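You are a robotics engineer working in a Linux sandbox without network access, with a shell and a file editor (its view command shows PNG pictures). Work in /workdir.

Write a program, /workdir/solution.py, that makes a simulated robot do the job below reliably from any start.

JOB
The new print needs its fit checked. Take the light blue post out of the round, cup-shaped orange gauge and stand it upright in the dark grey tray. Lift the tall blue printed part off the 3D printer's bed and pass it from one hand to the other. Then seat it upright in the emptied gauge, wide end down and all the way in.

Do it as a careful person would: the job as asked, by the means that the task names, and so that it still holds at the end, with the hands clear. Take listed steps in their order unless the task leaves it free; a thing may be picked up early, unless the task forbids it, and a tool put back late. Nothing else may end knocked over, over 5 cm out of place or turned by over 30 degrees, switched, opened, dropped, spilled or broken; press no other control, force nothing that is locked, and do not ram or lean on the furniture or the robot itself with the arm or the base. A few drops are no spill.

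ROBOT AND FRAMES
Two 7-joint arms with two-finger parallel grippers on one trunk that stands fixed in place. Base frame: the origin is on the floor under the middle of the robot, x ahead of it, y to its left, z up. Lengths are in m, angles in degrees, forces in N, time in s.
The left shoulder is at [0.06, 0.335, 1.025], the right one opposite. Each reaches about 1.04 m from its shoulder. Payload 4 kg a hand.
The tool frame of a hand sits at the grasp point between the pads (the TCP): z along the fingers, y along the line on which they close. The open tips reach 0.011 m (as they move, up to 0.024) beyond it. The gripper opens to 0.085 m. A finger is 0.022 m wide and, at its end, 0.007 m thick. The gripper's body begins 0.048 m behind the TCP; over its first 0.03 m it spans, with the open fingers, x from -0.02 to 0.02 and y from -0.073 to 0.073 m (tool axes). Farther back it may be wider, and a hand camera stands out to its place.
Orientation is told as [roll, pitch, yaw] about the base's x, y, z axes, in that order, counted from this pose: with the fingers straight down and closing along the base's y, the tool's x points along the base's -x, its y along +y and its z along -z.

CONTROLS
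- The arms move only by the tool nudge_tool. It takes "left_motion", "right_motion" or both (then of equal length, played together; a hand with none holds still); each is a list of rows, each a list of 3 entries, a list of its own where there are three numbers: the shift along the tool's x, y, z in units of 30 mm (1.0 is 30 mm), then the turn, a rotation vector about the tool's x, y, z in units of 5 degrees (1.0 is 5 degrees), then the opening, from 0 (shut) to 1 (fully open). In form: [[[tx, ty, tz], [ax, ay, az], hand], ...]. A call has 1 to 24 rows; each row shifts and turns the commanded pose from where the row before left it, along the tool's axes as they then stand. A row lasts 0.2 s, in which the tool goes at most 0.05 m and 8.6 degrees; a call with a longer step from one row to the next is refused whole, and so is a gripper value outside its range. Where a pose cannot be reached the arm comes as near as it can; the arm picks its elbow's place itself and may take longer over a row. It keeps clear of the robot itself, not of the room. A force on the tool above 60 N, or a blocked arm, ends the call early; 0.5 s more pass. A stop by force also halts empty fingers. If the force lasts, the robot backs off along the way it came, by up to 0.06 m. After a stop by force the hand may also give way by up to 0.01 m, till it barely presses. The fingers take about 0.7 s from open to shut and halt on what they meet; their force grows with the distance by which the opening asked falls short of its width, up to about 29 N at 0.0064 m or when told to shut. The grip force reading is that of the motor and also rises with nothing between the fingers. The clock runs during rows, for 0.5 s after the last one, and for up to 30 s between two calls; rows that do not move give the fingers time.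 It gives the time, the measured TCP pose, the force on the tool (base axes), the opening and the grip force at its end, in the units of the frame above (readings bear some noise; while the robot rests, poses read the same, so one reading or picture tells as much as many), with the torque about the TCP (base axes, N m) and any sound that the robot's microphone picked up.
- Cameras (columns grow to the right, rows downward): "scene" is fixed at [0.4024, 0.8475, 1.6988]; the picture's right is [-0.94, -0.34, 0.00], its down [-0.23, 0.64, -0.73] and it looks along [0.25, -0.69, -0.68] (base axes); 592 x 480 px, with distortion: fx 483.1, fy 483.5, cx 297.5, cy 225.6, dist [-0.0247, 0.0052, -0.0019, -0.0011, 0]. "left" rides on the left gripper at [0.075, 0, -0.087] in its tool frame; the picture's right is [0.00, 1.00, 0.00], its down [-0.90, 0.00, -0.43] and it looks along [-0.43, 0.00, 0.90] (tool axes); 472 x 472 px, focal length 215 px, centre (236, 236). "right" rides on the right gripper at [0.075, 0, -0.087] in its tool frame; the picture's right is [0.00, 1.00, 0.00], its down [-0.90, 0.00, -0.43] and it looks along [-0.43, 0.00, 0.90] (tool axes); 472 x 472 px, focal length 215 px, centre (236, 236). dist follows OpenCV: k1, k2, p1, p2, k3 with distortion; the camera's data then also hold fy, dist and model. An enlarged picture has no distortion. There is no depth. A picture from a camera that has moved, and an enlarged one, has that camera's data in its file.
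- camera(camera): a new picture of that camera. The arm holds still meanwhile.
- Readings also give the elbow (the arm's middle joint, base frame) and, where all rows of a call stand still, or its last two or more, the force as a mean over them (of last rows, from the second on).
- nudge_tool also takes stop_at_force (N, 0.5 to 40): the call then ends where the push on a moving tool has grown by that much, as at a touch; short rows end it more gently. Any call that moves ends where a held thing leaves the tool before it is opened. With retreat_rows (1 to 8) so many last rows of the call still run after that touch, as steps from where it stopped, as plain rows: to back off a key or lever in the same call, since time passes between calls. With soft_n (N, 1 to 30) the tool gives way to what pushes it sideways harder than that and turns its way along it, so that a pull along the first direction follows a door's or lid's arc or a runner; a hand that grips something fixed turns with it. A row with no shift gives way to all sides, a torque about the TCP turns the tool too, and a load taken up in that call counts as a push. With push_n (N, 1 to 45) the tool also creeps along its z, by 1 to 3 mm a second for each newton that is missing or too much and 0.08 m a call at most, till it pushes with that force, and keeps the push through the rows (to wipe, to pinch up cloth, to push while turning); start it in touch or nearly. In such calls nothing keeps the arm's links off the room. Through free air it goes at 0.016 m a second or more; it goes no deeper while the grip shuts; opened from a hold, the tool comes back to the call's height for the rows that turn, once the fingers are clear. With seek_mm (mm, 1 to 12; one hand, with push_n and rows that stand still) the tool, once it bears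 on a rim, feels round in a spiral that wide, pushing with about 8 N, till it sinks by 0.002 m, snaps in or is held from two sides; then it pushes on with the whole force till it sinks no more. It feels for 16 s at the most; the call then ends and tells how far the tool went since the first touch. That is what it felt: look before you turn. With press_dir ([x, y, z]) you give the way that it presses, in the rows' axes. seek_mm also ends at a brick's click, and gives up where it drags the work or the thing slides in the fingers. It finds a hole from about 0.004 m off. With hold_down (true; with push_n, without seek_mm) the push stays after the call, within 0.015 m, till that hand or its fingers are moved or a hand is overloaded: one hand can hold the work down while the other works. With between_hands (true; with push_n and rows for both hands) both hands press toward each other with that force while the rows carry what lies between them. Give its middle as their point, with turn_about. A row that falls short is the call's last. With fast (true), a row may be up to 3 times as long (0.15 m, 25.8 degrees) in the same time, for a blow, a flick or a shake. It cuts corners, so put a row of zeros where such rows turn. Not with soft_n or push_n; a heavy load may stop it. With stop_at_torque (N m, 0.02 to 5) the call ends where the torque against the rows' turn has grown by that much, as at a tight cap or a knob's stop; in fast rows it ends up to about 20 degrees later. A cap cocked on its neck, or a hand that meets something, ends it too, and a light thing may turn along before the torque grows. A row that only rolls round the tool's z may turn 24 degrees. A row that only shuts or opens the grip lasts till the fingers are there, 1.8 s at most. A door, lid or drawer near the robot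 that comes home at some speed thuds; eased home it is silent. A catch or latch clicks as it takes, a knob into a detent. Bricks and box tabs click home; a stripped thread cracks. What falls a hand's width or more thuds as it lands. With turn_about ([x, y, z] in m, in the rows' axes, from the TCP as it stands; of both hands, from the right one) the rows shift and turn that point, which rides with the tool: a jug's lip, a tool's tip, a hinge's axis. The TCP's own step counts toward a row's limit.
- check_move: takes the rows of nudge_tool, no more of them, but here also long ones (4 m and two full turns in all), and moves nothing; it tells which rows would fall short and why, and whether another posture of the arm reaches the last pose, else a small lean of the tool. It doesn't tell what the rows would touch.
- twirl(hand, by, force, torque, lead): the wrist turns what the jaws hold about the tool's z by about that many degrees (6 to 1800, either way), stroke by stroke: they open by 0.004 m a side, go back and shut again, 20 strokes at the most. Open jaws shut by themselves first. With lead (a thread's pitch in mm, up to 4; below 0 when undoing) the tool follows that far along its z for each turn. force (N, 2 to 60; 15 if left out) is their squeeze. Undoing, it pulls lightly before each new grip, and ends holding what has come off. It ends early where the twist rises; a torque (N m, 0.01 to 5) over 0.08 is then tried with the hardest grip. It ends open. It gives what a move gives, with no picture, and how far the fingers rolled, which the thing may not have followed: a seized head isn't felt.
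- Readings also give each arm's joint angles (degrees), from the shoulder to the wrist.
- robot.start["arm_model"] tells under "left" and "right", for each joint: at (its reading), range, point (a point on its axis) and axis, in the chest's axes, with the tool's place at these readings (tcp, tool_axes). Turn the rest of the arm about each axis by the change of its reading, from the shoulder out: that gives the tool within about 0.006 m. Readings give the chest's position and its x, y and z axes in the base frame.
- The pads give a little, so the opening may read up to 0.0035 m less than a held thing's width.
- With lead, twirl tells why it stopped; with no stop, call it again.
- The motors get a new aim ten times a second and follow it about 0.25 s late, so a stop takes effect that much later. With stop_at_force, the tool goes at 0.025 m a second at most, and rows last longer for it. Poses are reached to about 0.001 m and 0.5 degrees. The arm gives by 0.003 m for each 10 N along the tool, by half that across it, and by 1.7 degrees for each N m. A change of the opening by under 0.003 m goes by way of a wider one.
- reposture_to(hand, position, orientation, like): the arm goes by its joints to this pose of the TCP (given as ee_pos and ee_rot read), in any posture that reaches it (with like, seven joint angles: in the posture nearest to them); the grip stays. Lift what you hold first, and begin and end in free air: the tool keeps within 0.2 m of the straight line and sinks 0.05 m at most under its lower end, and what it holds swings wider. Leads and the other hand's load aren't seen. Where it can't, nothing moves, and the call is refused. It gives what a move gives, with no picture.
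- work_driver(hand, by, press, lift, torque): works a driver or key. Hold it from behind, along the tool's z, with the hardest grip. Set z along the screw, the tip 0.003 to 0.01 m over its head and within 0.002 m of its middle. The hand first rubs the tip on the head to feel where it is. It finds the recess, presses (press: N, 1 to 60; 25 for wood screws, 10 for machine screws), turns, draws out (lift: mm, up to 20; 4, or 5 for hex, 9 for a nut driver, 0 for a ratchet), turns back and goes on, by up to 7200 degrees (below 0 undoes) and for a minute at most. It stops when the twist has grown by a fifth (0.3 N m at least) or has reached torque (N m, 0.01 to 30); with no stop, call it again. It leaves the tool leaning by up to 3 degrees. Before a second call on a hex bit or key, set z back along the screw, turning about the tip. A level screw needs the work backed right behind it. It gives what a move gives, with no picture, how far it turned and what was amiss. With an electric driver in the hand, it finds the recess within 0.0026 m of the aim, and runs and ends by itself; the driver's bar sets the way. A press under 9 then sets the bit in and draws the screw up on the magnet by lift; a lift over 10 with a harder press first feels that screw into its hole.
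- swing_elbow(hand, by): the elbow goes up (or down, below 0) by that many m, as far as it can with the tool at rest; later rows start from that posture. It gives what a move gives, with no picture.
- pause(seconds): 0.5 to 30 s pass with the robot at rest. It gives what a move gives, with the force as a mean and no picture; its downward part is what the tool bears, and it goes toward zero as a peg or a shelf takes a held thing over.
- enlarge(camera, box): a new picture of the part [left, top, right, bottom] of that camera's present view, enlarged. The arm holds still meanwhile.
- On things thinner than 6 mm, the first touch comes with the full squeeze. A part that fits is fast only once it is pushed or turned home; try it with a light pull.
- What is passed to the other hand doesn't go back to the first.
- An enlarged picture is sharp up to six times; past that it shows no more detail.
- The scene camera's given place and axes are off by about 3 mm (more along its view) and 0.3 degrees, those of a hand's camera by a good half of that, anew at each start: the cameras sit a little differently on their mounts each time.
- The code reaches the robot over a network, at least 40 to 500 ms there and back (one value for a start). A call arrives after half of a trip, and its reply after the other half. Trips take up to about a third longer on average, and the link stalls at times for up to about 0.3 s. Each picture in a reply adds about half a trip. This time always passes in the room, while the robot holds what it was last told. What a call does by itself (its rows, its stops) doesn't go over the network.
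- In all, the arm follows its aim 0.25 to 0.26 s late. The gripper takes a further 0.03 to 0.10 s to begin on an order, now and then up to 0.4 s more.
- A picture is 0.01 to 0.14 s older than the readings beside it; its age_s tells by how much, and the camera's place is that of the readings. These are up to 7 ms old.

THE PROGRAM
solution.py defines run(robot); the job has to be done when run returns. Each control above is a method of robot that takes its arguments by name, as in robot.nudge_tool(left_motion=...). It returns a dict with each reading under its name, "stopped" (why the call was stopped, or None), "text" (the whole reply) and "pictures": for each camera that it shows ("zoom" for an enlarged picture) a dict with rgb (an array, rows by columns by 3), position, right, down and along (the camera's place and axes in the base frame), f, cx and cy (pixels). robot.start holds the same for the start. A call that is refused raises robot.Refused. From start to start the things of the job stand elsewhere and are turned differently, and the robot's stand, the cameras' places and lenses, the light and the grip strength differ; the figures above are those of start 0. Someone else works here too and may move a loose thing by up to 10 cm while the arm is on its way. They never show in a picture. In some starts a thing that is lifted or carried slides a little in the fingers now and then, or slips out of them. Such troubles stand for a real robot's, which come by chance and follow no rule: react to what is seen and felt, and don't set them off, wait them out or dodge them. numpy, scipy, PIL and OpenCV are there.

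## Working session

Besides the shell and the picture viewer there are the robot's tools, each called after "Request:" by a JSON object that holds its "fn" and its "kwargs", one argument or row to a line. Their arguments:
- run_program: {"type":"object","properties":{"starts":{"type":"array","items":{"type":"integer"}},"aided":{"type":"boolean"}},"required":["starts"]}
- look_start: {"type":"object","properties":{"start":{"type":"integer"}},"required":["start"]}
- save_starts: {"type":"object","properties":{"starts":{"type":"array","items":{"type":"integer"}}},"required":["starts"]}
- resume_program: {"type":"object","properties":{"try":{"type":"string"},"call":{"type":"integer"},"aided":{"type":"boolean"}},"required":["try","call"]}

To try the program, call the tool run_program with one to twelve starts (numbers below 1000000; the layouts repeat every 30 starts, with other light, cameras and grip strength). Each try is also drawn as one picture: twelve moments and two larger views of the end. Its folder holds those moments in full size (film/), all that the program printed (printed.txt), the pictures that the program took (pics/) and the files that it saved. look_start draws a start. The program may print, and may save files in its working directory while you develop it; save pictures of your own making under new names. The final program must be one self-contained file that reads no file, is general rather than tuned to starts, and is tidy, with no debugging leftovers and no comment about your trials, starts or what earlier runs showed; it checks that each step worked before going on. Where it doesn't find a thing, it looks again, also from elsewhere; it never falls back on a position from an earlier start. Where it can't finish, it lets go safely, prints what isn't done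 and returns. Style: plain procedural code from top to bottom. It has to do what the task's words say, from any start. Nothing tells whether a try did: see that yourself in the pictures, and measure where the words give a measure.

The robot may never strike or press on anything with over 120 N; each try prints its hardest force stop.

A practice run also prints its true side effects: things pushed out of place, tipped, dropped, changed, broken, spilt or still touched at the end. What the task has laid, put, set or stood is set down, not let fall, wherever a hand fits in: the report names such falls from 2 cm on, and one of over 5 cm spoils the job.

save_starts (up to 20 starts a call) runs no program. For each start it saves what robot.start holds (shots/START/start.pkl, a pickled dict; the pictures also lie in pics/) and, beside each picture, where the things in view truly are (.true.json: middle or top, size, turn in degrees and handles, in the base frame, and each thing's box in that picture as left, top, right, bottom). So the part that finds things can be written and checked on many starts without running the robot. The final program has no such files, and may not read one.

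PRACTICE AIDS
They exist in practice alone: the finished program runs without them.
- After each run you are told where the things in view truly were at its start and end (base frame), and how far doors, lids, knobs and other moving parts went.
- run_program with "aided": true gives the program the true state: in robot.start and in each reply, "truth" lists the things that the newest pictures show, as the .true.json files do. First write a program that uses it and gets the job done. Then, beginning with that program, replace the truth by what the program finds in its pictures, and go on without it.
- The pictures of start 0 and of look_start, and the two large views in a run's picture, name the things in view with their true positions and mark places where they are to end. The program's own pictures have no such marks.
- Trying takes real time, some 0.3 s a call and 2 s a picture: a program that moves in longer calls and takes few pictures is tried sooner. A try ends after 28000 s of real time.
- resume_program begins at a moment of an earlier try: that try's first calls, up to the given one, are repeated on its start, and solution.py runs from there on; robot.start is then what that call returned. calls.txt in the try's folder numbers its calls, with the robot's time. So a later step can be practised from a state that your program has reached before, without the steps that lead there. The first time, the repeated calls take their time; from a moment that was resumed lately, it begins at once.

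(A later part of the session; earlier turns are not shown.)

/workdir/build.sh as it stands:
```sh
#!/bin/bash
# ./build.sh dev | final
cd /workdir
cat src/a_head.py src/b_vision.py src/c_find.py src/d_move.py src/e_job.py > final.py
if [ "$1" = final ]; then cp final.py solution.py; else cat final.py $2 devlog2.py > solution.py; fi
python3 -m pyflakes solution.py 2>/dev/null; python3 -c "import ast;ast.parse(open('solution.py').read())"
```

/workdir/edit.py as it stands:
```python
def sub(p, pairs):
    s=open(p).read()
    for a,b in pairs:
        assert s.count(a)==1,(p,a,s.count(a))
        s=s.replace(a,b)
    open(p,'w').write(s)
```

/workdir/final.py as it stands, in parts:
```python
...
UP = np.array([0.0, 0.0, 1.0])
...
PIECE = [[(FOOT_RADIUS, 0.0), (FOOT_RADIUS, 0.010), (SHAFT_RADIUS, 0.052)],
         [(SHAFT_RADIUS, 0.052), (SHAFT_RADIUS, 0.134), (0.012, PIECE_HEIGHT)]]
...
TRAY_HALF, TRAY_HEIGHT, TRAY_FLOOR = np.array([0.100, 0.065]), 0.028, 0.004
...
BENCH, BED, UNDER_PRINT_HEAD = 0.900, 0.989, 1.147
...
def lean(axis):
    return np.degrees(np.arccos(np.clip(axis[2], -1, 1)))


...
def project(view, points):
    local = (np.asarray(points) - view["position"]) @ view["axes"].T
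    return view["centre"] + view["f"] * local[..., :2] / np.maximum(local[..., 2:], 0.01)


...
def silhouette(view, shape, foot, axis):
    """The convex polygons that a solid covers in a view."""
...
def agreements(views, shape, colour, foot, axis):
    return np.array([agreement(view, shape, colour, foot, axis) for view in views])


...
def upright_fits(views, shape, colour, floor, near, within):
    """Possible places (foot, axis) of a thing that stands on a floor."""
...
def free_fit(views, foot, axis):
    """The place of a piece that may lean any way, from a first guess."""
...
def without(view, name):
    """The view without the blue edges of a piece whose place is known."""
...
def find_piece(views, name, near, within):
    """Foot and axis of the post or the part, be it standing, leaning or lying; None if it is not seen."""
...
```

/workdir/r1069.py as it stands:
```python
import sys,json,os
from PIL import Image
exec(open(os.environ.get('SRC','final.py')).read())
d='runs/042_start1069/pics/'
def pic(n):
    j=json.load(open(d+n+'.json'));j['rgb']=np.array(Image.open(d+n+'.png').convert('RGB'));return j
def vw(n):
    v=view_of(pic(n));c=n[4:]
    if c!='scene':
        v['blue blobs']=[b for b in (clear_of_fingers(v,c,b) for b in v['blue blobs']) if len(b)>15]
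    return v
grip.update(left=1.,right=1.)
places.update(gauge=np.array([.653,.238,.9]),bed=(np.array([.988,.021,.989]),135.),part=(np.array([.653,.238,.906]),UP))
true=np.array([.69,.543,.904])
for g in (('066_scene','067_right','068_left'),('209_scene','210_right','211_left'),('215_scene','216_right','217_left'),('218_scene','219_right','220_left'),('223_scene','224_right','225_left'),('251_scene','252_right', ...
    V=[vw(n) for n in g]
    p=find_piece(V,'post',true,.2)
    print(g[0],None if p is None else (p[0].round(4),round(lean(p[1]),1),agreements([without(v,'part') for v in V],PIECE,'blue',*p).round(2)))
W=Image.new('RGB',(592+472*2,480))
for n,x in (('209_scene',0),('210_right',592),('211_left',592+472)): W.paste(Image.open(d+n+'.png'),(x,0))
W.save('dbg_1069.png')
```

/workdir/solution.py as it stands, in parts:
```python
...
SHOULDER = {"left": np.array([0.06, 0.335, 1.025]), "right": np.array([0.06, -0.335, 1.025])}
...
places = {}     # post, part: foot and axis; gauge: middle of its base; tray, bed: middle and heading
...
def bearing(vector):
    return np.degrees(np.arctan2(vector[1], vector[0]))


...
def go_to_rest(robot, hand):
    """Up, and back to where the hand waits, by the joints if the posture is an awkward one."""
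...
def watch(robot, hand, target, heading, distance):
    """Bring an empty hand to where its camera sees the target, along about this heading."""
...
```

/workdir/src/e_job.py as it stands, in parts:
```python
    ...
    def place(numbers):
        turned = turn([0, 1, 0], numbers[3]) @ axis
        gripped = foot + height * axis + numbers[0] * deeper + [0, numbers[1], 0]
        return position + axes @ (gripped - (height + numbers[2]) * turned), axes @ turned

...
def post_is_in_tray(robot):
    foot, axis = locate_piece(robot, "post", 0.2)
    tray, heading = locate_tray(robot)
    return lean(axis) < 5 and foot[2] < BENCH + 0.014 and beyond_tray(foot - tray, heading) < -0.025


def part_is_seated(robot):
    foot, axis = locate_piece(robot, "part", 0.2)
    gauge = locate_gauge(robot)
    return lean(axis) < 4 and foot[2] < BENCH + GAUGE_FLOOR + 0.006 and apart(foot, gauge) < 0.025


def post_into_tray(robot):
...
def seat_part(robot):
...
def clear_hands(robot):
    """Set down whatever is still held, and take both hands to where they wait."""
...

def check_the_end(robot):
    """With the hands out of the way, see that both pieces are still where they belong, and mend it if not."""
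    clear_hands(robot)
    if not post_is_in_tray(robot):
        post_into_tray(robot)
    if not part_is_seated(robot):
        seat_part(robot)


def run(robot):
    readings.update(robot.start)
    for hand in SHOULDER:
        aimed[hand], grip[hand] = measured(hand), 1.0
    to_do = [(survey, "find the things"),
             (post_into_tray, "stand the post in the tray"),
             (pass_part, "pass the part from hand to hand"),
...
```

View /workdir/dbg_1069.png

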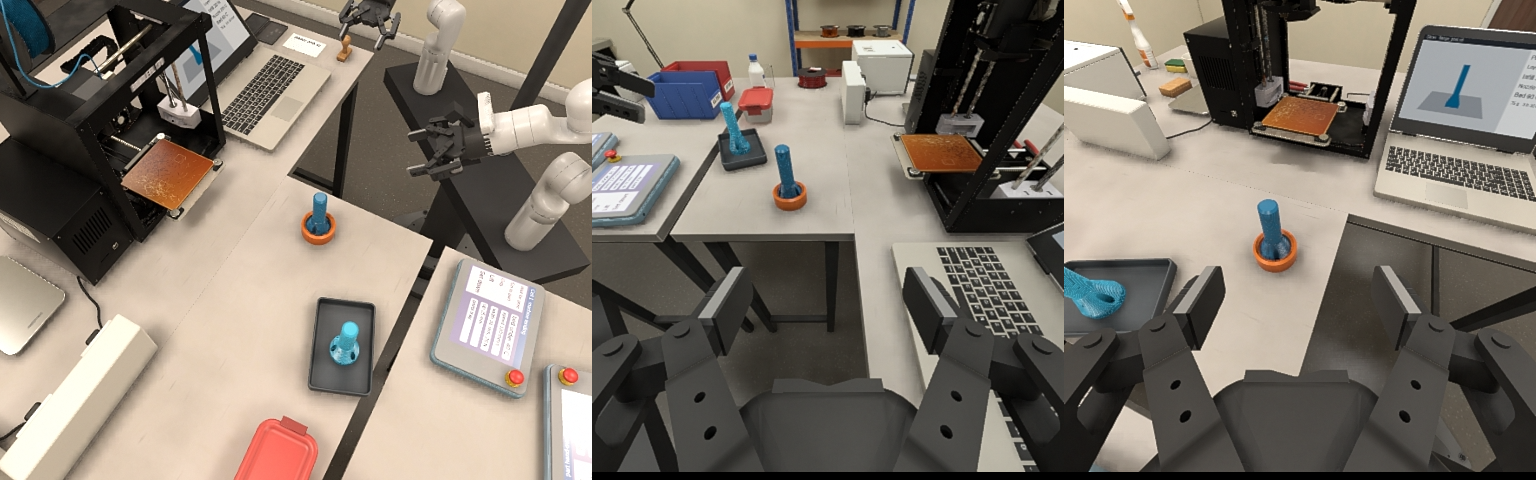

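```bash
cd /workdir && cat > r1069b.py <<'E'
exec(open('r1069.py').read().split("for g in")[0])
V=[without(vw(n),'part') for n in ('209_scene','210_right','211_left')]
print('true',agreements(V,PIECE,'blue',true,UP).round(2))
for near in (true,true+[.003,.003,0]):
  for p in upright_fits(V,PIECE,'blue',BENCH+TRAY_FLOOR,near,.2):
    q=free_fit(V,*p)
    print('upright',p[0].round(4),agreements(V,PIECE,'blue',*p).round(2),'-> free',q[0].round(4),round(lean(q[1]),1),agreements(V,PIECE,'blue',*q).round(2))
p=find_piece(V,'post',true,.2)
out=[]
for v,n in zip(V,('209_scene','210_right','211_left')):
    j=pic(n);im=j['rgb'].copy();S=5
    c=project(v,true+.06*UP).astype(int);im=cv2.resize(im,None,fx=S,fy=S,interpolation=cv2.INTER_CUBIC)
    for b in v['blue blobs']:
        for x,y in b: cv2.circle(im,(int((x+.5)*S),int((y+.5)*S)),1,(255,255,0),-1)
    for pl,col in (((true,UP),(0,255,0)),(p,(255,0,0))):
        for poly in silhouette(v,PIECE,*pl): cv2.polylines(im,[((poly+.5)*S).astype(np.int32)],True,col,1)
    out.append(Image.fromarray(im).crop(((max(c[0],50)-50)*S,(c[1]-50)*S,(max(c[0],50)+50)*S,(c[1]+50)*S)))
W=Image.new('RGB',(1500,500))
for i,o in enumerate(out): W.paste(o,(500*i,0))
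W.save('dbg_1069b.png')
E
python3 r1069b.py
```

```text
true [0.45 0.73 0.22]
upright [0.6931 0.5415 0.9043] [0.16 0.41 0.33] -> free [0.6874 0.5367 0.9153] 5.6 [0.35 0.86 0.36]
upright [0.6932 0.5415 0.9043] [0.16 0.41 0.33] -> free [0.6874 0.5367 0.9153] 5.6 [0.35 0.86 0.36]
upright [0.6931 0.5414 0.9043] [0.16 0.41 0.33] -> free [0.6874 0.5367 0.9153] 5.6 [0.35 0.86 0.36]
upright [0.6931 0.5415 0.9043] [0.16 0.41 0.33] -> free [0.6874 0.5367 0.9153] 5.6 [0.35 0.86 0.36]
upright [0.6932 0.5415 0.9043] [0.16 0.41 0.33] -> free [0.6874 0.5367 0.9153] 5.6 [0.35 0.86 0.36]
upright [0.6931 0.5414 0.9043] [0.16 0.41 0.33] -> free [0.6874 0.5367 0.9153] 5.6 [0.35 0.86 0.36]
```

View /workdir/dbg_1069b.png

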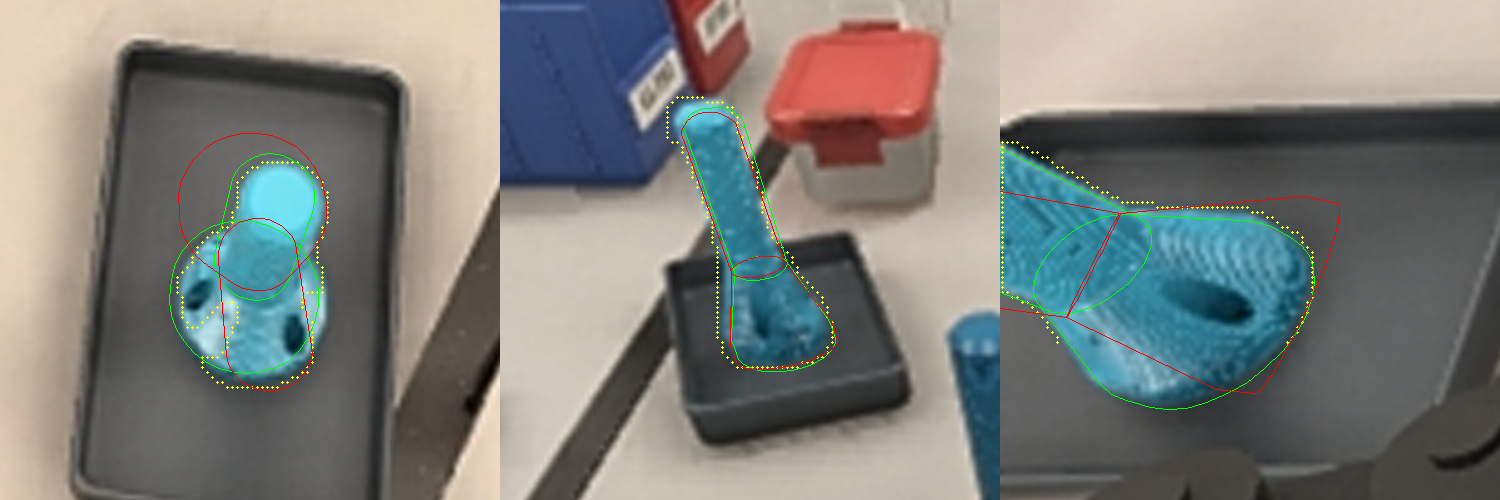

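```bash
cd /workdir && python3 - <<'E'
import glob,re
for r in sorted(glob.glob('runs/03[6-9]_*')+glob.glob('runs/04[0-3]_*')):
    try: c=[l.split()[-1] for l in open(r+'/calls.txt') if l.strip()]
    except FileNotFoundError: continue
    s=''.join({'camera':'c','nudge_tool':'n','check_move':'k','reposture_to':'R'}.get(x,'?') for x in c)
    if not re.search(r'[nR]c{12}$',s): print(r,len(c),s[-70:])
print(len(glob.glob('runs/03[6-9]_*')+glob.glob('runs/04[0-3]_*')))
E
```

```text
runs/036_start33 289 ccnkkkkkkkkkkkkkkkkkkkkkkkkkkkkkkRknccckncccnncnnknnnnnknRcccnkncncncn
runs/037_start50 216 cccccccccccccccccccccnkkkkkkkkkkkkRknccckncccnncnnkn?nnnkncccnkncncncn
runs/038_start33 412 ncncnknnnknccccccccccccnRnnRcccccccccnRnnRcccccccccnRnnRcccccccccnRnnR
runs/038_start36 396 knRcccccccccnkncccnncnnnnnknRcccccccccnkncccnncnnknnnnkncccccccccnRnnR
runs/038_start41 341 ccccccnknccckncccnncnnnnnknRcccccccccnRnnRcccccccccnRnnRcccccccccnRnnR
runs/038_start50 348 cncnknnnknRccccccccccccnRnnRcccccccccnRnnRcccccccccnRnnRcccccccccnRnnR
runs/042_start1069 242 nncnnccccccknkncccccccccccckncccnkncncncnccckncnccccncnncccccccccccckn
55
```

```bash
cd /workdir && python3 - <<'E'
from edit import sub
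sub('src/e_job.py',[('''def check_the_end(robot):
    """With the hands out of the way, see that both pieces are still where they belong, and mend it if not."""
    clear_hands(robot)
    if not post_is_in_tray(robot):
        post_into_tray(robot)
    if not part_is_seated(robot):
        seat_part(robot)
''','''def check_the_end(robot):
    """With the hands out of the way, see that both pieces are still where they belong, and mend it if not."""
    clear_hands(robot)
    for name, is_in_place, mend in (("post", post_is_in_tray, post_into_tray), ("part", part_is_seated, seat_part)):
        if is_in_place(robot):
            continue
        # Distant views can mislead, so look from close by before touching anything.
        foot = places[name][0]
        watch(robot, "left", foot + 0.06 * UP, bearing(foot - SHOULDER["left"]) - 30, 0.17)
        confirmed = is_in_place(robot)
        go_to_rest(robot, "left")
        if not confirmed:
            print(f"The {name} is no longer in place.")
            mend(robot)
''')])
E
./build.sh final && cp solution.py final_v6.py && md5sum solution.py && awk 'length>120' solution.py | wc -l && diff final_v5.py solution.py
```

```text
bfe43117aa8760fa10f5146dfcf6897f  solution.py
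0
1146,1149c1146,1156
<     if not post_is_in_tray(robot):
<         post_into_tray(robot)
<     if not part_is_seated(robot):
<         seat_part(robot)
---
>     for name, is_in_place, mend in (("post", post_is_in_tray, post_into_tray), ("part", part_is_seated, seat_part)):
>         if is_in_place(robot):
>             continue
>         # Distant views can mislead, so look from close by before touching anything.
>         foot = places[name][0]
>         watch(robot, "left", foot + 0.06 * UP, bearing(foot - SHOULDER["left"]) - 30, 0.17)
>         confirmed = is_in_place(robot)
>         go_to_rest(robot, "left")
>         if not confirmed:
>             print(f"The {name} is no longer in place.")
>             mend(robot)
```

Request:
{"fn": "run_program", "kwargs": {
  "starts": [1069],
  "aided": false
}}

```text
start 1069: the program ran to its end; ended at 176 s after 177 calls; force stops 0; side effects: none; picture: runs/044_start1069/film.png
truly, at the start (base frame, m): light blue printed post middle [0.655, 0.23, 0.975], turned 45.0 degrees; finished parts tray middle [0.691, 0.535, 0.914], turned 67.0 degrees; blue printed part middle [0.988, 0.021, 1.058], turned 45.0 degrees; orange flange gauge middle [0.655, 0.23, 0.915], turned 45.0 degrees; near touch panel middle [0.365, 0.579, 0.919], turned 49.0 degrees; rubber stamp middle [0.371, -0.378, 0.939], turned 45.0 degrees
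truly, at the end (base frame, m): light blue printed post middle [0.691, 0.543, 0.973], turned 82.0 degrees; finished parts tray middle [0.691, 0.535, 0.914], turned 67.0 degrees; blue printed part middle [0.653, 0.236, 0.975], turned 14.0 degrees; orange flange gauge middle [0.653, 0.236, 0.915], turned 45.0 degrees; laptop middle [0.668, -0.26, 0.91], turned 45.0 degrees; rubber stamp middle [0.371, -0.378, 0.939], turned 45.0 degrees; near touch panel middle [0.365, 0.579, 0.919], turned 49.0 degrees
truly, parts that move: print bed slides from 0 (shut) to 170 (open) mm: 0 at the start, 0 to 0 on the way, 0 at the end; left airtight box clip turns from 0 (shut) to 95 (open) degrees: 0 at the start, 0 to 0 on the way, 0 at the end; near touch panel stop button slides from 0 (shut) to 5 (open) mm: -0 at the start, -0 to -0 on the way, -0 at the end; right airtight box clip turns from 0 (shut) to 95 (open) degrees: 0 at the start, 0 to 0 on the way, 0 at the end; far touch panel stop button slides from 0 (shut) to 5 (open) mm: -0 at the start, -0 to -0 on the way, -0 at the end; gantry cable chain slides from 0 (shut) to 85 (open) mm: 0 at the start, 0 to 0.1 on the way, 0.1 at the end; print head slides from 0 (shut) to 110 (open) mm: 0 at the start, 0 to 0 on the way, 0 at the end; printer gantry slides from 0 (shut) to 168 (open) mm: 0 at the start, 0 to 0.1 on the way, 0.1 at the end
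The post stands in the tray and the part is seated in the gauge.
```

```bash
cd /workdir && tail -32 runs/044_start1069/calls.txt | tr '\n' ';'; echo; cat mkresume.py | head -40
```

```text
146 147.5 s camera;147 147.8 s camera;148 148.1 s camera;149 150.4 s camera;150 150.7 s camera;151 151.0 s camera;152 151.3 s check_move;153 155.1 s nudge_tool;154 155.3 s check_move;155 157.0 s nudge_tool;156 157.2 s camera;157 157.4 s camera;158 157.7 s camera;159 160.3 s camera;160 160.6 s camera;161 160.8 s camera;162 161.4 s check_move;163 164.6 s nudge_tool;164 164.8 s camera;165 165.1 s camera;166 165.3 s camera;167 168.1 s camera;168 168.4 s camera;169 168.7 s camera;170 169.2 s check_move;171 172.7 s nudge_tool;172 172.8 s camera;173 173.1 s camera;174 173.4 s camera;175 175.7 s camera;176 175.9 s camera;177 176.2 s camera;
import pickle,sys,numpy as np
log=pickle.load(open(sys.argv[1]+'/spy.pkl','rb'));c=int(sys.argv[2]);st=log[c+1][4]
np.set_printoptions(precision=7)
print('\nfrom numpy import array\ndef restore(robot):\n    readings.update(robot.start)')
for k,v in st.items(): print(f'    {k}.update({v!r})'.replace('\n',''))
print('''_T={}
def truth(n):
    for e in _spy.log: _T.update({t['name'].split()[-1]:t for t in e[2].get('truth',[])})
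    return np.array(_T[{'tray':'tray'}.get(n,n)]['centre'])
''')
print(open(sys.argv[3]).read())
```

View /workdir/runs/044_start1069/film.png

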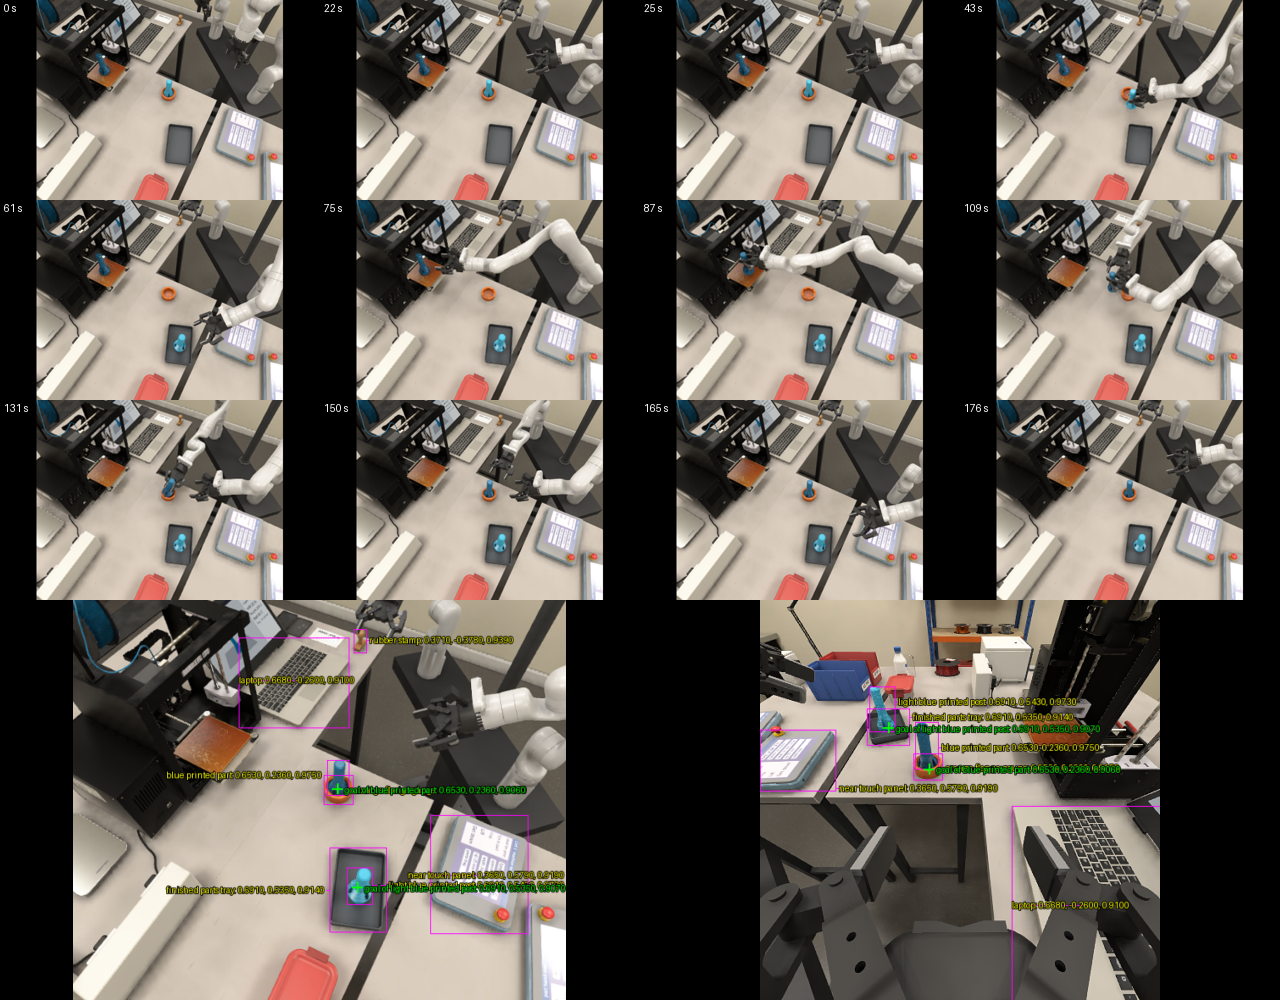

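Request:
{"fn": "run_program", "kwargs": {
  "starts": [1080,1081,1082,1083,1084,1085,1086,1087,1088,1089,1090,1099],
  "aided": false
}}

```text
start 1080: the program ran to its end; ended at 138 s after 169 calls; force stops 0; side effects: none; picture: runs/045_start1080/film.png
truly, at the start (base frame, m): light blue printed post middle [0.594, 0.24, 0.975], turned 45.0 degrees; finished parts tray middle [0.79, 0.439, 0.914], turned -8.0 degrees; blue printed part middle [0.917, 0.021, 1.058], turned 45.0 degrees; orange flange gauge middle [0.594, 0.24, 0.915], turned 45.0 degrees; rubber stamp middle [0.3, -0.378, 0.939], turned 45.0 degrees; laptop middle [0.598, -0.26, 0.91], turned 45.0 degrees; near touch panel middle [0.294, 0.579, 0.919], turned 49.0 degrees
truly, at the end (base frame, m): light blue printed post middle [0.797, 0.44, 0.973], turned 73.0 degrees; finished parts tray middle [0.79, 0.439, 0.914], turned -8.0 degrees; blue printed part middle [0.59, 0.246, 0.975], turned 14.0 degrees; orange flange gauge middle [0.59, 0.246, 0.915], turned 45.0 degrees; laptop middle [0.598, -0.26, 0.91], turned 45.0 degrees; rubber stamp middle [0.3, -0.378, 0.939], turned 45.0 degrees; near touch panel middle [0.294, 0.579, 0.919], turned 49.0 degrees
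truly, parts that move: print bed slides from 0 (shut) to 170 (open) mm: 0 at the start, 0 to 0 on the way, 0 at the end; left airtight box clip turns from 0 (shut) to 95 (open) degrees: 0 at the start, 0 to 0 on the way, 0 at the end; gantry cable chain slides from 0 (shut) to 85 (open) mm: 0 at the start, 0 to 0 on the way, 0 at the end; bed cable chain slides from 0 (shut) to 85 (open) mm: 0 at the start, 0 to 0 on the way, 0 at the end; print head slides from 0 (shut) to 110 (open) mm: 0 at the start, 0 to 0 on the way, 0 at the end; printer gantry slides from 0 (shut) to 168 (open) mm: 0 at the start, 0 to 0.1 on the way, 0.1 at the end; head cable chain slides from 0 (shut) to 55 (open) mm: 0 at the start, 0 to 0 on the way, 0 at the end
The post stands in the tray and the part is seated in the gauge.

start 1081: the program ran to its end; ended at 178 s after 161 calls; force stops 0; side effects: none; picture: runs/045_start1081/film.png
truly, at the start (base frame, m): light blue printed post middle [0.638, 0.285, 0.975], turned 45.0 degrees; finished parts tray middle [0.565, 0.422, 0.914], turned 42.0 degrees; blue printed part middle [0.917, 0.021, 1.058], turned 45.0 degrees; orange flange gauge middle [0.639, 0.285, 0.915], turned 45.0 degrees; laptop middle [0.598, -0.26, 0.91], turned 45.0 degrees; near touch panel middle [0.294, 0.579, 0.919], turned 49.0 degrees; rubber stamp middle [0.3, -0.378, 0.939], turned 45.0 degrees
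truly, at the end (base frame, m): light blue printed post middle [0.56, 0.425, 0.973], turned 70.0 degrees; finished parts tray middle [0.565, 0.422, 0.914], turned 42.0 degrees; blue printed part middle [0.632, 0.288, 0.975], turned 13.0 degrees; orange flange gauge middle [0.632, 0.288, 0.915], turned 44.0 degrees; laptop middle [0.598, -0.26, 0.91], turned 45.0 degrees; rubber stamp middle [0.3, -0.378, 0.939], turned 45.0 degrees; near touch panel middle [0.294, 0.579, 0.919], turned 49.0 degrees
truly, parts that move: print bed slides from 0 (shut) to 170 (open) mm: 0 at the start, 0 to 0 on the way, 0 at the end; gantry cable chain slides from 0 (shut) to 85 (open) mm: 0 at the start, 0 to 0.1 on the way, 0.1 at the end; bed cable chain slides from 0 (shut) to 85 (open) mm: 0 at the start, 0 to 0 on the way, 0 at the end; left airtight box clip turns from 0 (shut) to 95 (open) degrees: 0 at the start, 0 to 0 on the way, 0 at the end; print head slides from 0 (shut) to 110 (open) mm: 0 at the start, 0 to 0 on the way, 0 at the end; printer gantry slides from 0 (shut) to 168 (open) mm: 0 at the start, 0 to 0.1 on the way, 0.1 at the end; head cable chain slides from 0 (shut) to 55 (open) mm: 0 at the start, 0 to 0 on the way, 0 at the end
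The post stands in the tray and the part is seated in the gauge.

start 1082: the program ran to its end; ended at 200 s after 167 calls; force stops 0; side effects: none; picture: runs/045_start1082/film.png
truly, at the start (base frame, m): light blue printed post middle [0.535, 0.252, 0.975], turned 45.0 degrees; finished parts tray middle [0.678, 0.443, 0.914], turned 96.0 degrees; blue printed part middle [0.882, 0.056, 1.058], turned 45.0 degrees; orange flange gauge middle [0.535, 0.252, 0.915], turned 45.0 degrees; laptop middle [0.562, -0.225, 0.91], turned 45.0 degrees; rubber stamp middle [0.265, -0.343, 0.939], turned 45.0 degrees; laptop lid middle [0.715, -0.378, 1.026], turned to 128.1 degrees (shut 0.0, open 135.0)
truly, at the end (base frame, m): light blue printed post middle [0.687, 0.447, 0.973], turned 75.0 degrees; finished parts tray middle [0.678, 0.443, 0.914], turned 96.0 degrees; blue printed part middle [0.529, 0.257, 0.975], turned 24.0 degrees; orange flange gauge middle [0.529, 0.257, 0.915], turned 44.0 degrees; laptop middle [0.562, -0.225, 0.91], turned 45.0 degrees; rubber stamp middle [0.265, -0.343, 0.939], turned 45.0 degrees; laptop lid middle [0.715, -0.378, 1.026], turned to 128.1 degrees (shut 0.0, open 135.0); job card middle [0.375, -0.431, 0.901], turned 135.0 degrees
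truly, parts that move: laptop lid turns from 0 (shut) to 135 (open) degrees: 128.1 at the start, 128.1 to 128.1 on the way, 128.1 at the end; print bed slides from 0 (shut) to 170 (open) mm: 0 at the start, 0 to 0 on the way, 0 at the end; left airtight box clip turns from 0 (shut) to 95 (open) degrees: 0 at the start, 0 to 0 on the way, 0 at the end; gantry cable chain slides from 0 (shut) to 85 (open) mm: 0 at the start, 0 to 0.1 on the way, 0.1 at the end; right airtight box clip turns from 0 (shut) to 95 (open) degrees: 0 at the start, 0 to 0 on the way, 0 at the end; near touch panel stop button slides from 0 (shut) to 5 (open) mm: -0 at the start, -0 to -0 on the way, -0 at the end; print head slides from 0 (shut) to 110 (open) mm: 0 at the start, 0 to 0 on the way, 0 at the end; printer gantry slides from 0 (shut) to 168 (open) mm: 0 at the start, 0 to 0.1 on the way, 0.1 at the end
The post stands in the tray and the part is seated in the gauge.

start 1083: the program ran to its end; ended at 164 s after 171 calls; force stops 0; side effects: none; picture: runs/045_start1083/film.png
truly, at the start (base frame, m): light blue printed post middle [0.569, 0.216, 0.975], turned 45.0 degrees; finished parts tray middle [0.645, 0.478, 0.914], turned -27.0 degrees; blue printed part middle [0.917, 0.021, 1.058], turned 45.0 degrees; orange flange gauge middle [0.569, 0.216, 0.915], turned 45.0 degrees; laptop middle [0.598, -0.26, 0.91], turned 45.0 degrees
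truly, at the end (base frame, m): light blue printed post middle [0.652, 0.485, 0.973], turned 75.0 degrees; finished parts tray middle [0.645, 0.478, 0.914], turned -27.0 degrees; blue printed part middle [0.566, 0.221, 0.975], turned 17.0 degrees; orange flange gauge middle [0.566, 0.221, 0.915], turned 45.0 degrees; laptop middle [0.598, -0.26, 0.91], turned 45.0 degrees; rubber stamp middle [0.3, -0.378, 0.939], turned 45.0 degrees; near touch panel middle [0.294, 0.579, 0.919], turned 49.0 degrees
truly, parts that move: print bed slides from 0 (shut) to 170 (open) mm: 0 at the start, 0 to 0 on the way, 0 at the end; left airtight box clip turns from 0 (shut) to 95 (open) degrees: 0 at the start, 0 to 0 on the way, 0 at the end; right airtight box clip turns from 0 (shut) to 95 (open) degrees: 0 at the start, 0 to 0 on the way, 0 at the end; gantry cable chain slides from 0 (shut) to 85 (open) mm: 0 at the start, 0 to 0.1 on the way, 0.1 at the end; print head slides from 0 (shut) to 110 (open) mm: 0 at the start, 0 to 0 on the way, 0 at the end; printer gantry slides from 0 (shut) to 168 (open) mm: 0 at the start, 0 to 0.1 on the way, 0.1 at the end; bed cable chain slides from 0 (shut) to 85 (open) mm: 0 at the start, 0 to 0 on the way, 0 at the end; head cable chain slides from 0 (shut) to 55 (open) mm: 0 at the start, 0 to 0 on the way, 0 at the end
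The post stands in the tray and the part is seated in the gauge.

start 1084: the program ran to its end; ended at 209 s after 165 calls; force stops 0; side effects: none; picture: runs/045_start1084/film.png
truly, at the start (base frame, m): light blue printed post middle [0.666, 0.242, 0.975], turned 45.0 degrees; finished parts tray middle [0.831, 0.358, 0.914], turned -116.0 degrees; blue printed part middle [0.988, 0.021, 1.058], turned 45.0 degrees; orange flange gauge middle [0.666, 0.242, 0.915], turned 45.0 degrees; rubber stamp middle [0.371, -0.378, 0.939], turned 45.0 degrees; near touch panel middle [0.365, 0.579, 0.919], turned 49.0 degrees; laptop middle [0.668, -0.26, 0.91], turned 45.0 degrees
truly, at the end (base frame, m): light blue printed post middle [0.834, 0.36, 0.973], turned 66.0 degrees; finished parts tray middle [0.831, 0.358, 0.914], turned -116.0 degrees; blue printed part middle [0.661, 0.246, 0.975], turned 11.0 degrees; orange flange gauge middle [0.661, 0.246, 0.915], turned 44.0 degrees; laptop middle [0.668, -0.26, 0.91], turned 45.0 degrees; rubber stamp middle [0.371, -0.378, 0.939], turned 45.0 degrees; near touch panel middle [0.365, 0.579, 0.919], turned 49.0 degrees
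truly, parts that move: print bed slides from 0 (shut) to 170 (open) mm: 0 at the start, 0 to 0 on the way, 0 at the end; gantry cable chain slides from 0 (shut) to 85 (open) mm: 0 at the start, 0 to 0.1 on the way, 0.1 at the end; bed cable chain slides from 0 (shut) to 85 (open) mm: 0 at the start, 0 to 0 on the way, 0 at the end; left airtight box clip turns from 0 (shut) to 95 (open) degrees: 0 at the start, 0 to 0 on the way, 0 at the end; print head slides from 0 (shut) to 110 (open) mm: 0 at the start, 0 to 0 on the way, 0 at the end; printer gantry slides from 0 (shut) to 168 (open) mm: 0 at the start, 0 to 0.1 on the way, 0.1 at the end; head cable chain slides from 0 (shut) to 55 (open) mm: 0 at the start, 0 to 0 on the way, 0 at the end
The post stands in the tray and the part is seated in the gauge.

start 1085: the program ran to its end; ended at 176 s after 179 calls; force stops 0; side effects: none; picture: runs/045_start1085/film.png
truly, at the start (base frame, m): light blue printed post middle [0.603, 0.25, 0.975], turned 45.0 degrees; finished parts tray middle [0.913, 0.504, 0.914], turned 56.0 degrees; blue printed part middle [0.917, 0.021, 1.058], turned 45.0 degrees; orange flange gauge middle [0.603, 0.249, 0.915], turned 45.0 degrees; laptop middle [0.598, -0.26, 0.91], turned 45.0 degrees; rubber stamp middle [0.3, -0.378, 0.939], turned 45.0 degrees; near touch panel middle [0.294, 0.579, 0.919], turned 49.0 degrees
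truly, at the end (base frame, m): light blue printed post middle [0.918, 0.51, 0.973], turned 72.0 degrees; finished parts tray middle [0.913, 0.504, 0.914], turned 56.0 degrees; blue printed part middle [0.597, 0.253, 0.975], turned 12.0 degrees; orange flange gauge middle [0.597, 0.253, 0.915], turned 44.0 degrees; laptop middle [0.598, -0.26, 0.91], turned 45.0 degrees; rubber stamp middle [0.3, -0.378, 0.939], turned 45.0 degrees; near touch panel middle [0.294, 0.579, 0.919], turned 49.0 degrees
truly, parts that move: print bed slides from 0 (shut) to 170 (open) mm: 0 at the start, 0 to 0 on the way, 0 at the end; gantry cable chain slides from 0 (shut) to 85 (open) mm: 0 at the start, 0 to 0 on the way, 0 at the end; left airtight box clip turns from 0 (shut) to 95 (open) degrees: 0 at the start, 0 to 0 on the way, 0 at the end; bed cable chain slides from 0 (shut) to 85 (open) mm: 0 at the start, 0 to 0 on the way, 0 at the end; print head slides from 0 (shut) to 110 (open) mm: 0 at the start, 0 to 0 on the way, 0 at the end; printer gantry slides from 0 (shut) to 168 (open) mm: 0 at the start, 0 to 0.1 on the way, 0.1 at the end; head cable chain slides from 0 (shut) to 55 (open) mm: 0 at the start, 0 to 0 on the way, 0 at the end
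The post stands in the tray and the part is seated in the gauge.

start 1086: the program ran to its end; ended at 163 s after 161 calls; force stops 0; side effects: none; picture: runs/045_start1086/film.png
truly, at the start (base frame, m): light blue printed post middle [0.72, 0.269, 0.975], turned 45.0 degrees; finished parts tray middle [0.803, 0.445, 0.914], turned -92.0 degrees; blue printed part middle [0.917, 0.021, 1.058], turned 45.0 degrees; orange flange gauge middle [0.721, 0.269, 0.915], turned 45.0 degrees; laptop middle [0.598, -0.26, 0.91], turned 45.0 degrees
truly, at the end (base frame, m): light blue printed post middle [0.804, 0.443, 0.973], turned 69.0 degrees; finished parts tray middle [0.803, 0.445, 0.914], turned -92.0 degrees; blue printed part middle [0.716, 0.278, 0.975], turned 7.0 degrees; orange flange gauge middle [0.716, 0.278, 0.915], turned 44.0 degrees; laptop middle [0.598, -0.26, 0.91], turned 45.0 degrees; rubber stamp middle [0.3, -0.378, 0.939], turned 45.0 degrees; near touch panel middle [0.294, 0.579, 0.919], turned 49.0 degrees
truly, parts that move: print bed slides from 0 (shut) to 170 (open) mm: 0 at the start, 0 to 0 on the way, 0 at the end; gantry cable chain slides from 0 (shut) to 85 (open) mm: 0 at the start, 0 to 0.1 on the way, 0.1 at the end; bed cable chain slides from 0 (shut) to 85 (open) mm: 0 at the start, 0 to 0 on the way, 0 at the end; print head slides from 0 (shut) to 110 (open) mm: 0 at the start, 0 to 0 on the way, 0 at the end; left airtight box clip turns from 0 (shut) to 95 (open) degrees: 0 at the start, 0 to 0 on the way, 0 at the end; printer gantry slides from 0 (shut) to 168 (open) mm: 0 at the start, 0 to 0.1 on the way, 0.1 at the end; head cable chain slides from 0 (shut) to 55 (open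) mm: 0 at the start, 0 to 0 on the way, 0 at the end
The post stands in the tray and the part is seated in the gauge.

start 1087: the program ran to its end; ended at 164 s after 167 calls; force stops 0; side effects: none; picture: runs/045_start1087/film.png
truly, at the start (base frame, m): light blue printed post middle [0.605, 0.322, 0.975], turned 45.0 degrees; finished parts tray middle [0.537, 0.539, 0.914], turned -137.0 degrees; blue printed part middle [0.917, 0.091, 1.058], turned 45.0 degrees; orange flange gauge middle [0.605, 0.322, 0.915], turned 45.0 degrees; laptop middle [0.598, -0.189, 0.91], turned 45.0 degrees; rubber stamp middle [0.3, -0.308, 0.939], turned 45.0 degrees
truly, at the end (base frame, m): light blue printed post middle [0.538, 0.544, 0.973], turned 80.0 degrees; finished parts tray middle [0.537, 0.539, 0.914], turned -137.0 degrees; blue printed part middle [0.602, 0.329, 0.975], turned 21.0 degrees; orange flange gauge middle [0.601, 0.329, 0.915], turned 46.0 degrees; laptop middle [0.598, -0.189, 0.91], turned 45.0 degrees; rubber stamp middle [0.3, -0.308, 0.939], turned 45.0 degrees; job card middle [0.41, -0.396, 0.901], turned 135.0 degrees; laptop lid middle [0.751, -0.343, 1.026], turned to 128.1 degrees (shut 0.0, open 135.0)
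truly, parts that move: laptop lid turns from 0 (shut) to 135 (open) degrees: 128.1 at the start, 128.1 to 128.1 on the way, 128.1 at the end; print bed slides from 0 (shut) to 170 (open) mm: 0 at the start, 0 to 0 on the way, 0 at the end; bed cable chain slides from 0 (shut) to 85 (open) mm: 0 at the start, 0 to 0 on the way, 0 at the end; left airtight box clip turns from 0 (shut) to 95 (open) degrees: 0 at the start, 0 to 0 on the way, 0 at the end; near touch panel stop button slides from 0 (shut) to 5 (open) mm: -0 at the start, -0 to -0 on the way, -0 at the end; gantry cable chain slides from 0 (shut) to 85 (open) mm: 0 at the start, 0 to 0.1 on the way, 0.1 at the end; print head slides from 0 (shut) to 110 (open) mm: 0 at the start, 0 to 0 on the way, 0 at the end; printer gantry slides from 0 (shut) to 168 (open) mm: 0 at the start, 0 to 0.1 on the way, 0.1 at the end
The post stands in the tray and the part is seated in the gauge.

start 1088: the program ran to its end; ended at 145 s after 167 calls; force stops 0; side effects: none; picture: runs/045_start1088/film.png
truly, at the start (base frame, m): light blue printed post middle [0.631, 0.136, 0.975], turned 45.0 degrees; finished parts tray middle [0.745, 0.371, 0.914], turned 112.0 degrees; blue printed part middle [0.988, -0.05, 1.058], turned 45.0 degrees; orange flange gauge middle [0.631, 0.136, 0.915], turned 45.0 degrees; near touch panel middle [0.365, 0.508, 0.919], turned 49.0 degrees
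truly, at the end (base frame, m): light blue printed post middle [0.748, 0.376, 0.973], turned 78.0 degrees; finished parts tray middle [0.745, 0.371, 0.914], turned 112.0 degrees; blue printed part middle [0.626, 0.143, 0.975], turned 4.0 degrees; orange flange gauge middle [0.626, 0.142, 0.915], turned 45.0 degrees; near touch panel middle [0.365, 0.508, 0.919], turned 49.0 degrees; laptop middle [0.668, -0.331, 0.91], turned 45.0 degrees; rubber stamp middle [0.371, -0.449, 0.939], turned 45.0 degrees; near touch panel stop button middle [0.385, 0.633, 0.951], slid to -0.0 (shut 0.0, open 0.005)
truly, parts that move: near touch panel stop button slides from 0 (shut) to 5 (open) mm: -0 at the start, -0 to -0 on the way, -0 at the end; left airtight box clip turns from 0 (shut) to 95 (open) degrees: 0 at the start, 0 to 0 on the way, 0 at the end; print bed slides from 0 (shut) to 170 (open) mm: 0 at the start, 0 to 0 on the way, -0 at the end; gantry cable chain slides from 0 (shut) to 85 (open) mm: 0 at the start, 0 to 0 on the way, 0 at the end; print head slides from 0 (shut) to 110 (open) mm: 0 at the start, 0 to 0 on the way, 0 at the end; printer gantry slides from 0 (shut) to 168 (open) mm: 0 at the start, 0 to 0.1 on the way, 0.1 at the end; bed cable chain slides from 0 (shut) to 85 (open) mm: 0 at the start, 0 to 0 on the way, -0 at the end; head cable chain slides from 0 (shut) to 55 (open) mm: 0 at the start, 0 to 0 on the way, 0 at the end
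The post stands in the tray and the part is seated in the gauge.

start 1089: the program ran to its end; ended at 147 s after 171 calls; force stops 0; side effects: none; picture: runs/045_start1089/film.png
truly, at the start (base frame, m): light blue printed post middle [0.631, 0.277, 0.975], turned 45.0 degrees; finished parts tray middle [0.852, 0.491, 0.914], turned -85.0 degrees; blue printed part middle [0.952, 0.056, 1.058], turned 45.0 degrees; orange flange gauge middle [0.631, 0.277, 0.915], turned 45.0 degrees; laptop middle [0.633, -0.225, 0.91], turned 45.0 degrees; rubber stamp middle [0.336, -0.343, 0.939], turned 45.0 degrees
truly, at the end (base frame, m): light blue printed post middle [0.849, 0.489, 0.973], turned 72.0 degrees; finished parts tray middle [0.852, 0.491, 0.914], turned -85.0 degrees; blue printed part middle [0.626, 0.284, 0.975], turned 18.0 degrees; orange flange gauge middle [0.626, 0.284, 0.915], turned 44.0 degrees; laptop middle [0.633, -0.225, 0.91], turned 45.0 degrees
truly, parts that move: print bed slides from 0 (shut) to 170 (open) mm: 0 at the start, 0 to 0 on the way, 0 at the end; bed cable chain slides from 0 (shut) to 85 (open) mm: 0 at the start, 0 to 0 on the way, 0 at the end; gantry cable chain slides from 0 (shut) to 85 (open) mm: 0 at the start, 0 to 0 on the way, 0 at the end; left airtight box clip turns from 0 (shut) to 95 (open) degrees: 0 at the start, 0 to 0 on the way, 0 at the end; right airtight box clip turns from 0 (shut) to 95 (open) degrees: 0 at the start, 0 to 0 on the way, 0 at the end; print head slides from 0 (shut) to 110 (open) mm: 0 at the start, 0 to 0 on the way, 0 at the end; printer gantry slides from 0 (shut) to 168 (open) mm: 0 at the start, 0 to 0.1 on the way, 0.1 at the end;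 head cable chain slides from 0 (shut) to 55 (open) mm: 0 at the start, 0 to 0 on the way, 0 at the end
The post stands in the tray and the part is seated in the gauge.

start 1090: the program ran to its end; ended at 168 s after 185 calls; force stops 0; side effects: none; picture: runs/045_start1090/film.png
truly, at the start (base frame, m): light blue printed post middle [0.64, 0.286, 0.975], turned 45.0 degrees; finished parts tray middle [0.738, 0.45, 0.914], turned 54.0 degrees; blue printed part middle [0.917, 0.021, 1.058], turned 45.0 degrees; orange flange gauge middle [0.64, 0.286, 0.915], turned 45.0 degrees; near touch panel middle [0.294, 0.579, 0.919], turned 49.0 degrees; laptop middle [0.598, -0.26, 0.91], turned 45.0 degrees
truly, at the end (base frame, m): light blue printed post middle [0.743, 0.449, 0.973], turned 69.0 degrees; finished parts tray middle [0.738, 0.45, 0.914], turned 54.0 degrees; blue printed part middle [0.634, 0.292, 0.975], turned -2.0 degrees; orange flange gauge middle [0.634, 0.292, 0.915], turned 44.0 degrees; laptop middle [0.598, -0.26, 0.91], turned 45.0 degrees; rubber stamp middle [0.3, -0.378, 0.939], turned 45.0 degrees; near touch panel middle [0.294, 0.579, 0.919], turned 49.0 degrees
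truly, parts that move: near touch panel stop button slides from 0 (shut) to 5 (open) mm: -0 at the start, -0 to -0 on the way, -0 at the end; print bed slides from 0 (shut) to 170 (open) mm: 0 at the start, 0 to 0.6 on the way, 0.6 at the end; bed cable chain slides from 0 (shut) to 85 (open) mm: 0 at the start, 0 to 0.3 on the way, 0.3 at the end; gantry cable chain slides from 0 (shut) to 85 (open) mm: 0 at the start, 0 to 0 on the way, 0 at the end; left airtight box clip turns from 0 (shut) to 95 (open) degrees: 0 at the start, 0 to 0 on the way, 0 at the end; print head slides from 0 (shut) to 110 (open) mm: 0 at the start, 0 to 0 on the way, 0 at the end; printer gantry slides from 0 (shut) to 168 (open) mm: 0 at the start, 0 to 0.1 on the way, 0.1 at the end; head cable chain slides from 0 (shut) to 55 (open) mm: 0 at the start, 0 to 0 on the way, 0 at the end
Trying to pass the part from hand to hand: the part has slid to the tips of the left fingers
While clearing the hands: the part slipped out of the left hand
The post stands in the tray and the part is seated in the gauge.

start 1099: the program ran to its end; ended at 144 s after 169 calls; force stops 0; side effects: none; picture: runs/045_start1099/film.png
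truly, at the start (base frame, m): light blue printed post middle [0.655, 0.23, 0.975], turned 45.0 degrees; finished parts tray middle [0.691, 0.535, 0.914], turned 67.0 degrees; blue printed part middle [0.988, 0.021, 1.058], turned 45.0 degrees; orange flange gauge middle [0.655, 0.23, 0.915], turned 45.0 degrees; rubber stamp middle [0.371, -0.378, 0.939], turned 45.0 degrees
truly, at the end (base frame, m): light blue printed post middle [0.69, 0.542, 0.973], turned 83.0 degrees; finished parts tray middle [0.691, 0.535, 0.914], turned 67.0 degrees; blue printed part middle [0.65, 0.238, 0.975], turned 10.0 degrees; orange flange gauge middle [0.65, 0.237, 0.915], turned 45.0 degrees; laptop middle [0.668, -0.26, 0.91], turned 45.0 degrees; rubber stamp middle [0.371, -0.378, 0.939], turned 45.0 degrees; near touch panel middle [0.365, 0.579, 0.919], turned 49.0 degrees
truly, parts that move: print bed slides from 0 (shut) to 170 (open) mm: 0 at the start, 0 to 0 on the way, 0 at the end; left airtight box clip turns from 0 (shut) to 95 (open) degrees: 0 at the start, 0 to 0 on the way, 0 at the end; near touch panel stop button slides from 0 (shut) to 5 (open) mm: -0 at the start, -0 to -0 on the way, -0 at the end; right airtight box clip turns from 0 (shut) to 95 (open) degrees: 0 at the start, 0 to 0 on the way, 0 at the end; far touch panel stop button slides from 0 (shut) to 5 (open) mm: -0 at the start, -0 to -0 on the way, -0 at the end; gantry cable chain slides from 0 (shut) to 85 (open) mm: 0 at the start, 0 to 0 on the way, 0 at the end; print head slides from 0 (shut) to 110 (open) mm: 0 at the start, 0 to 0 on the way, 0 at the end; printer gantry slides from 0 (shut) to 168 (open) mm: 0 at the start, 0 to 0.1 on the way, 0.1 at the end
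The post stands in the tray and the part is seated in the gauge.
```

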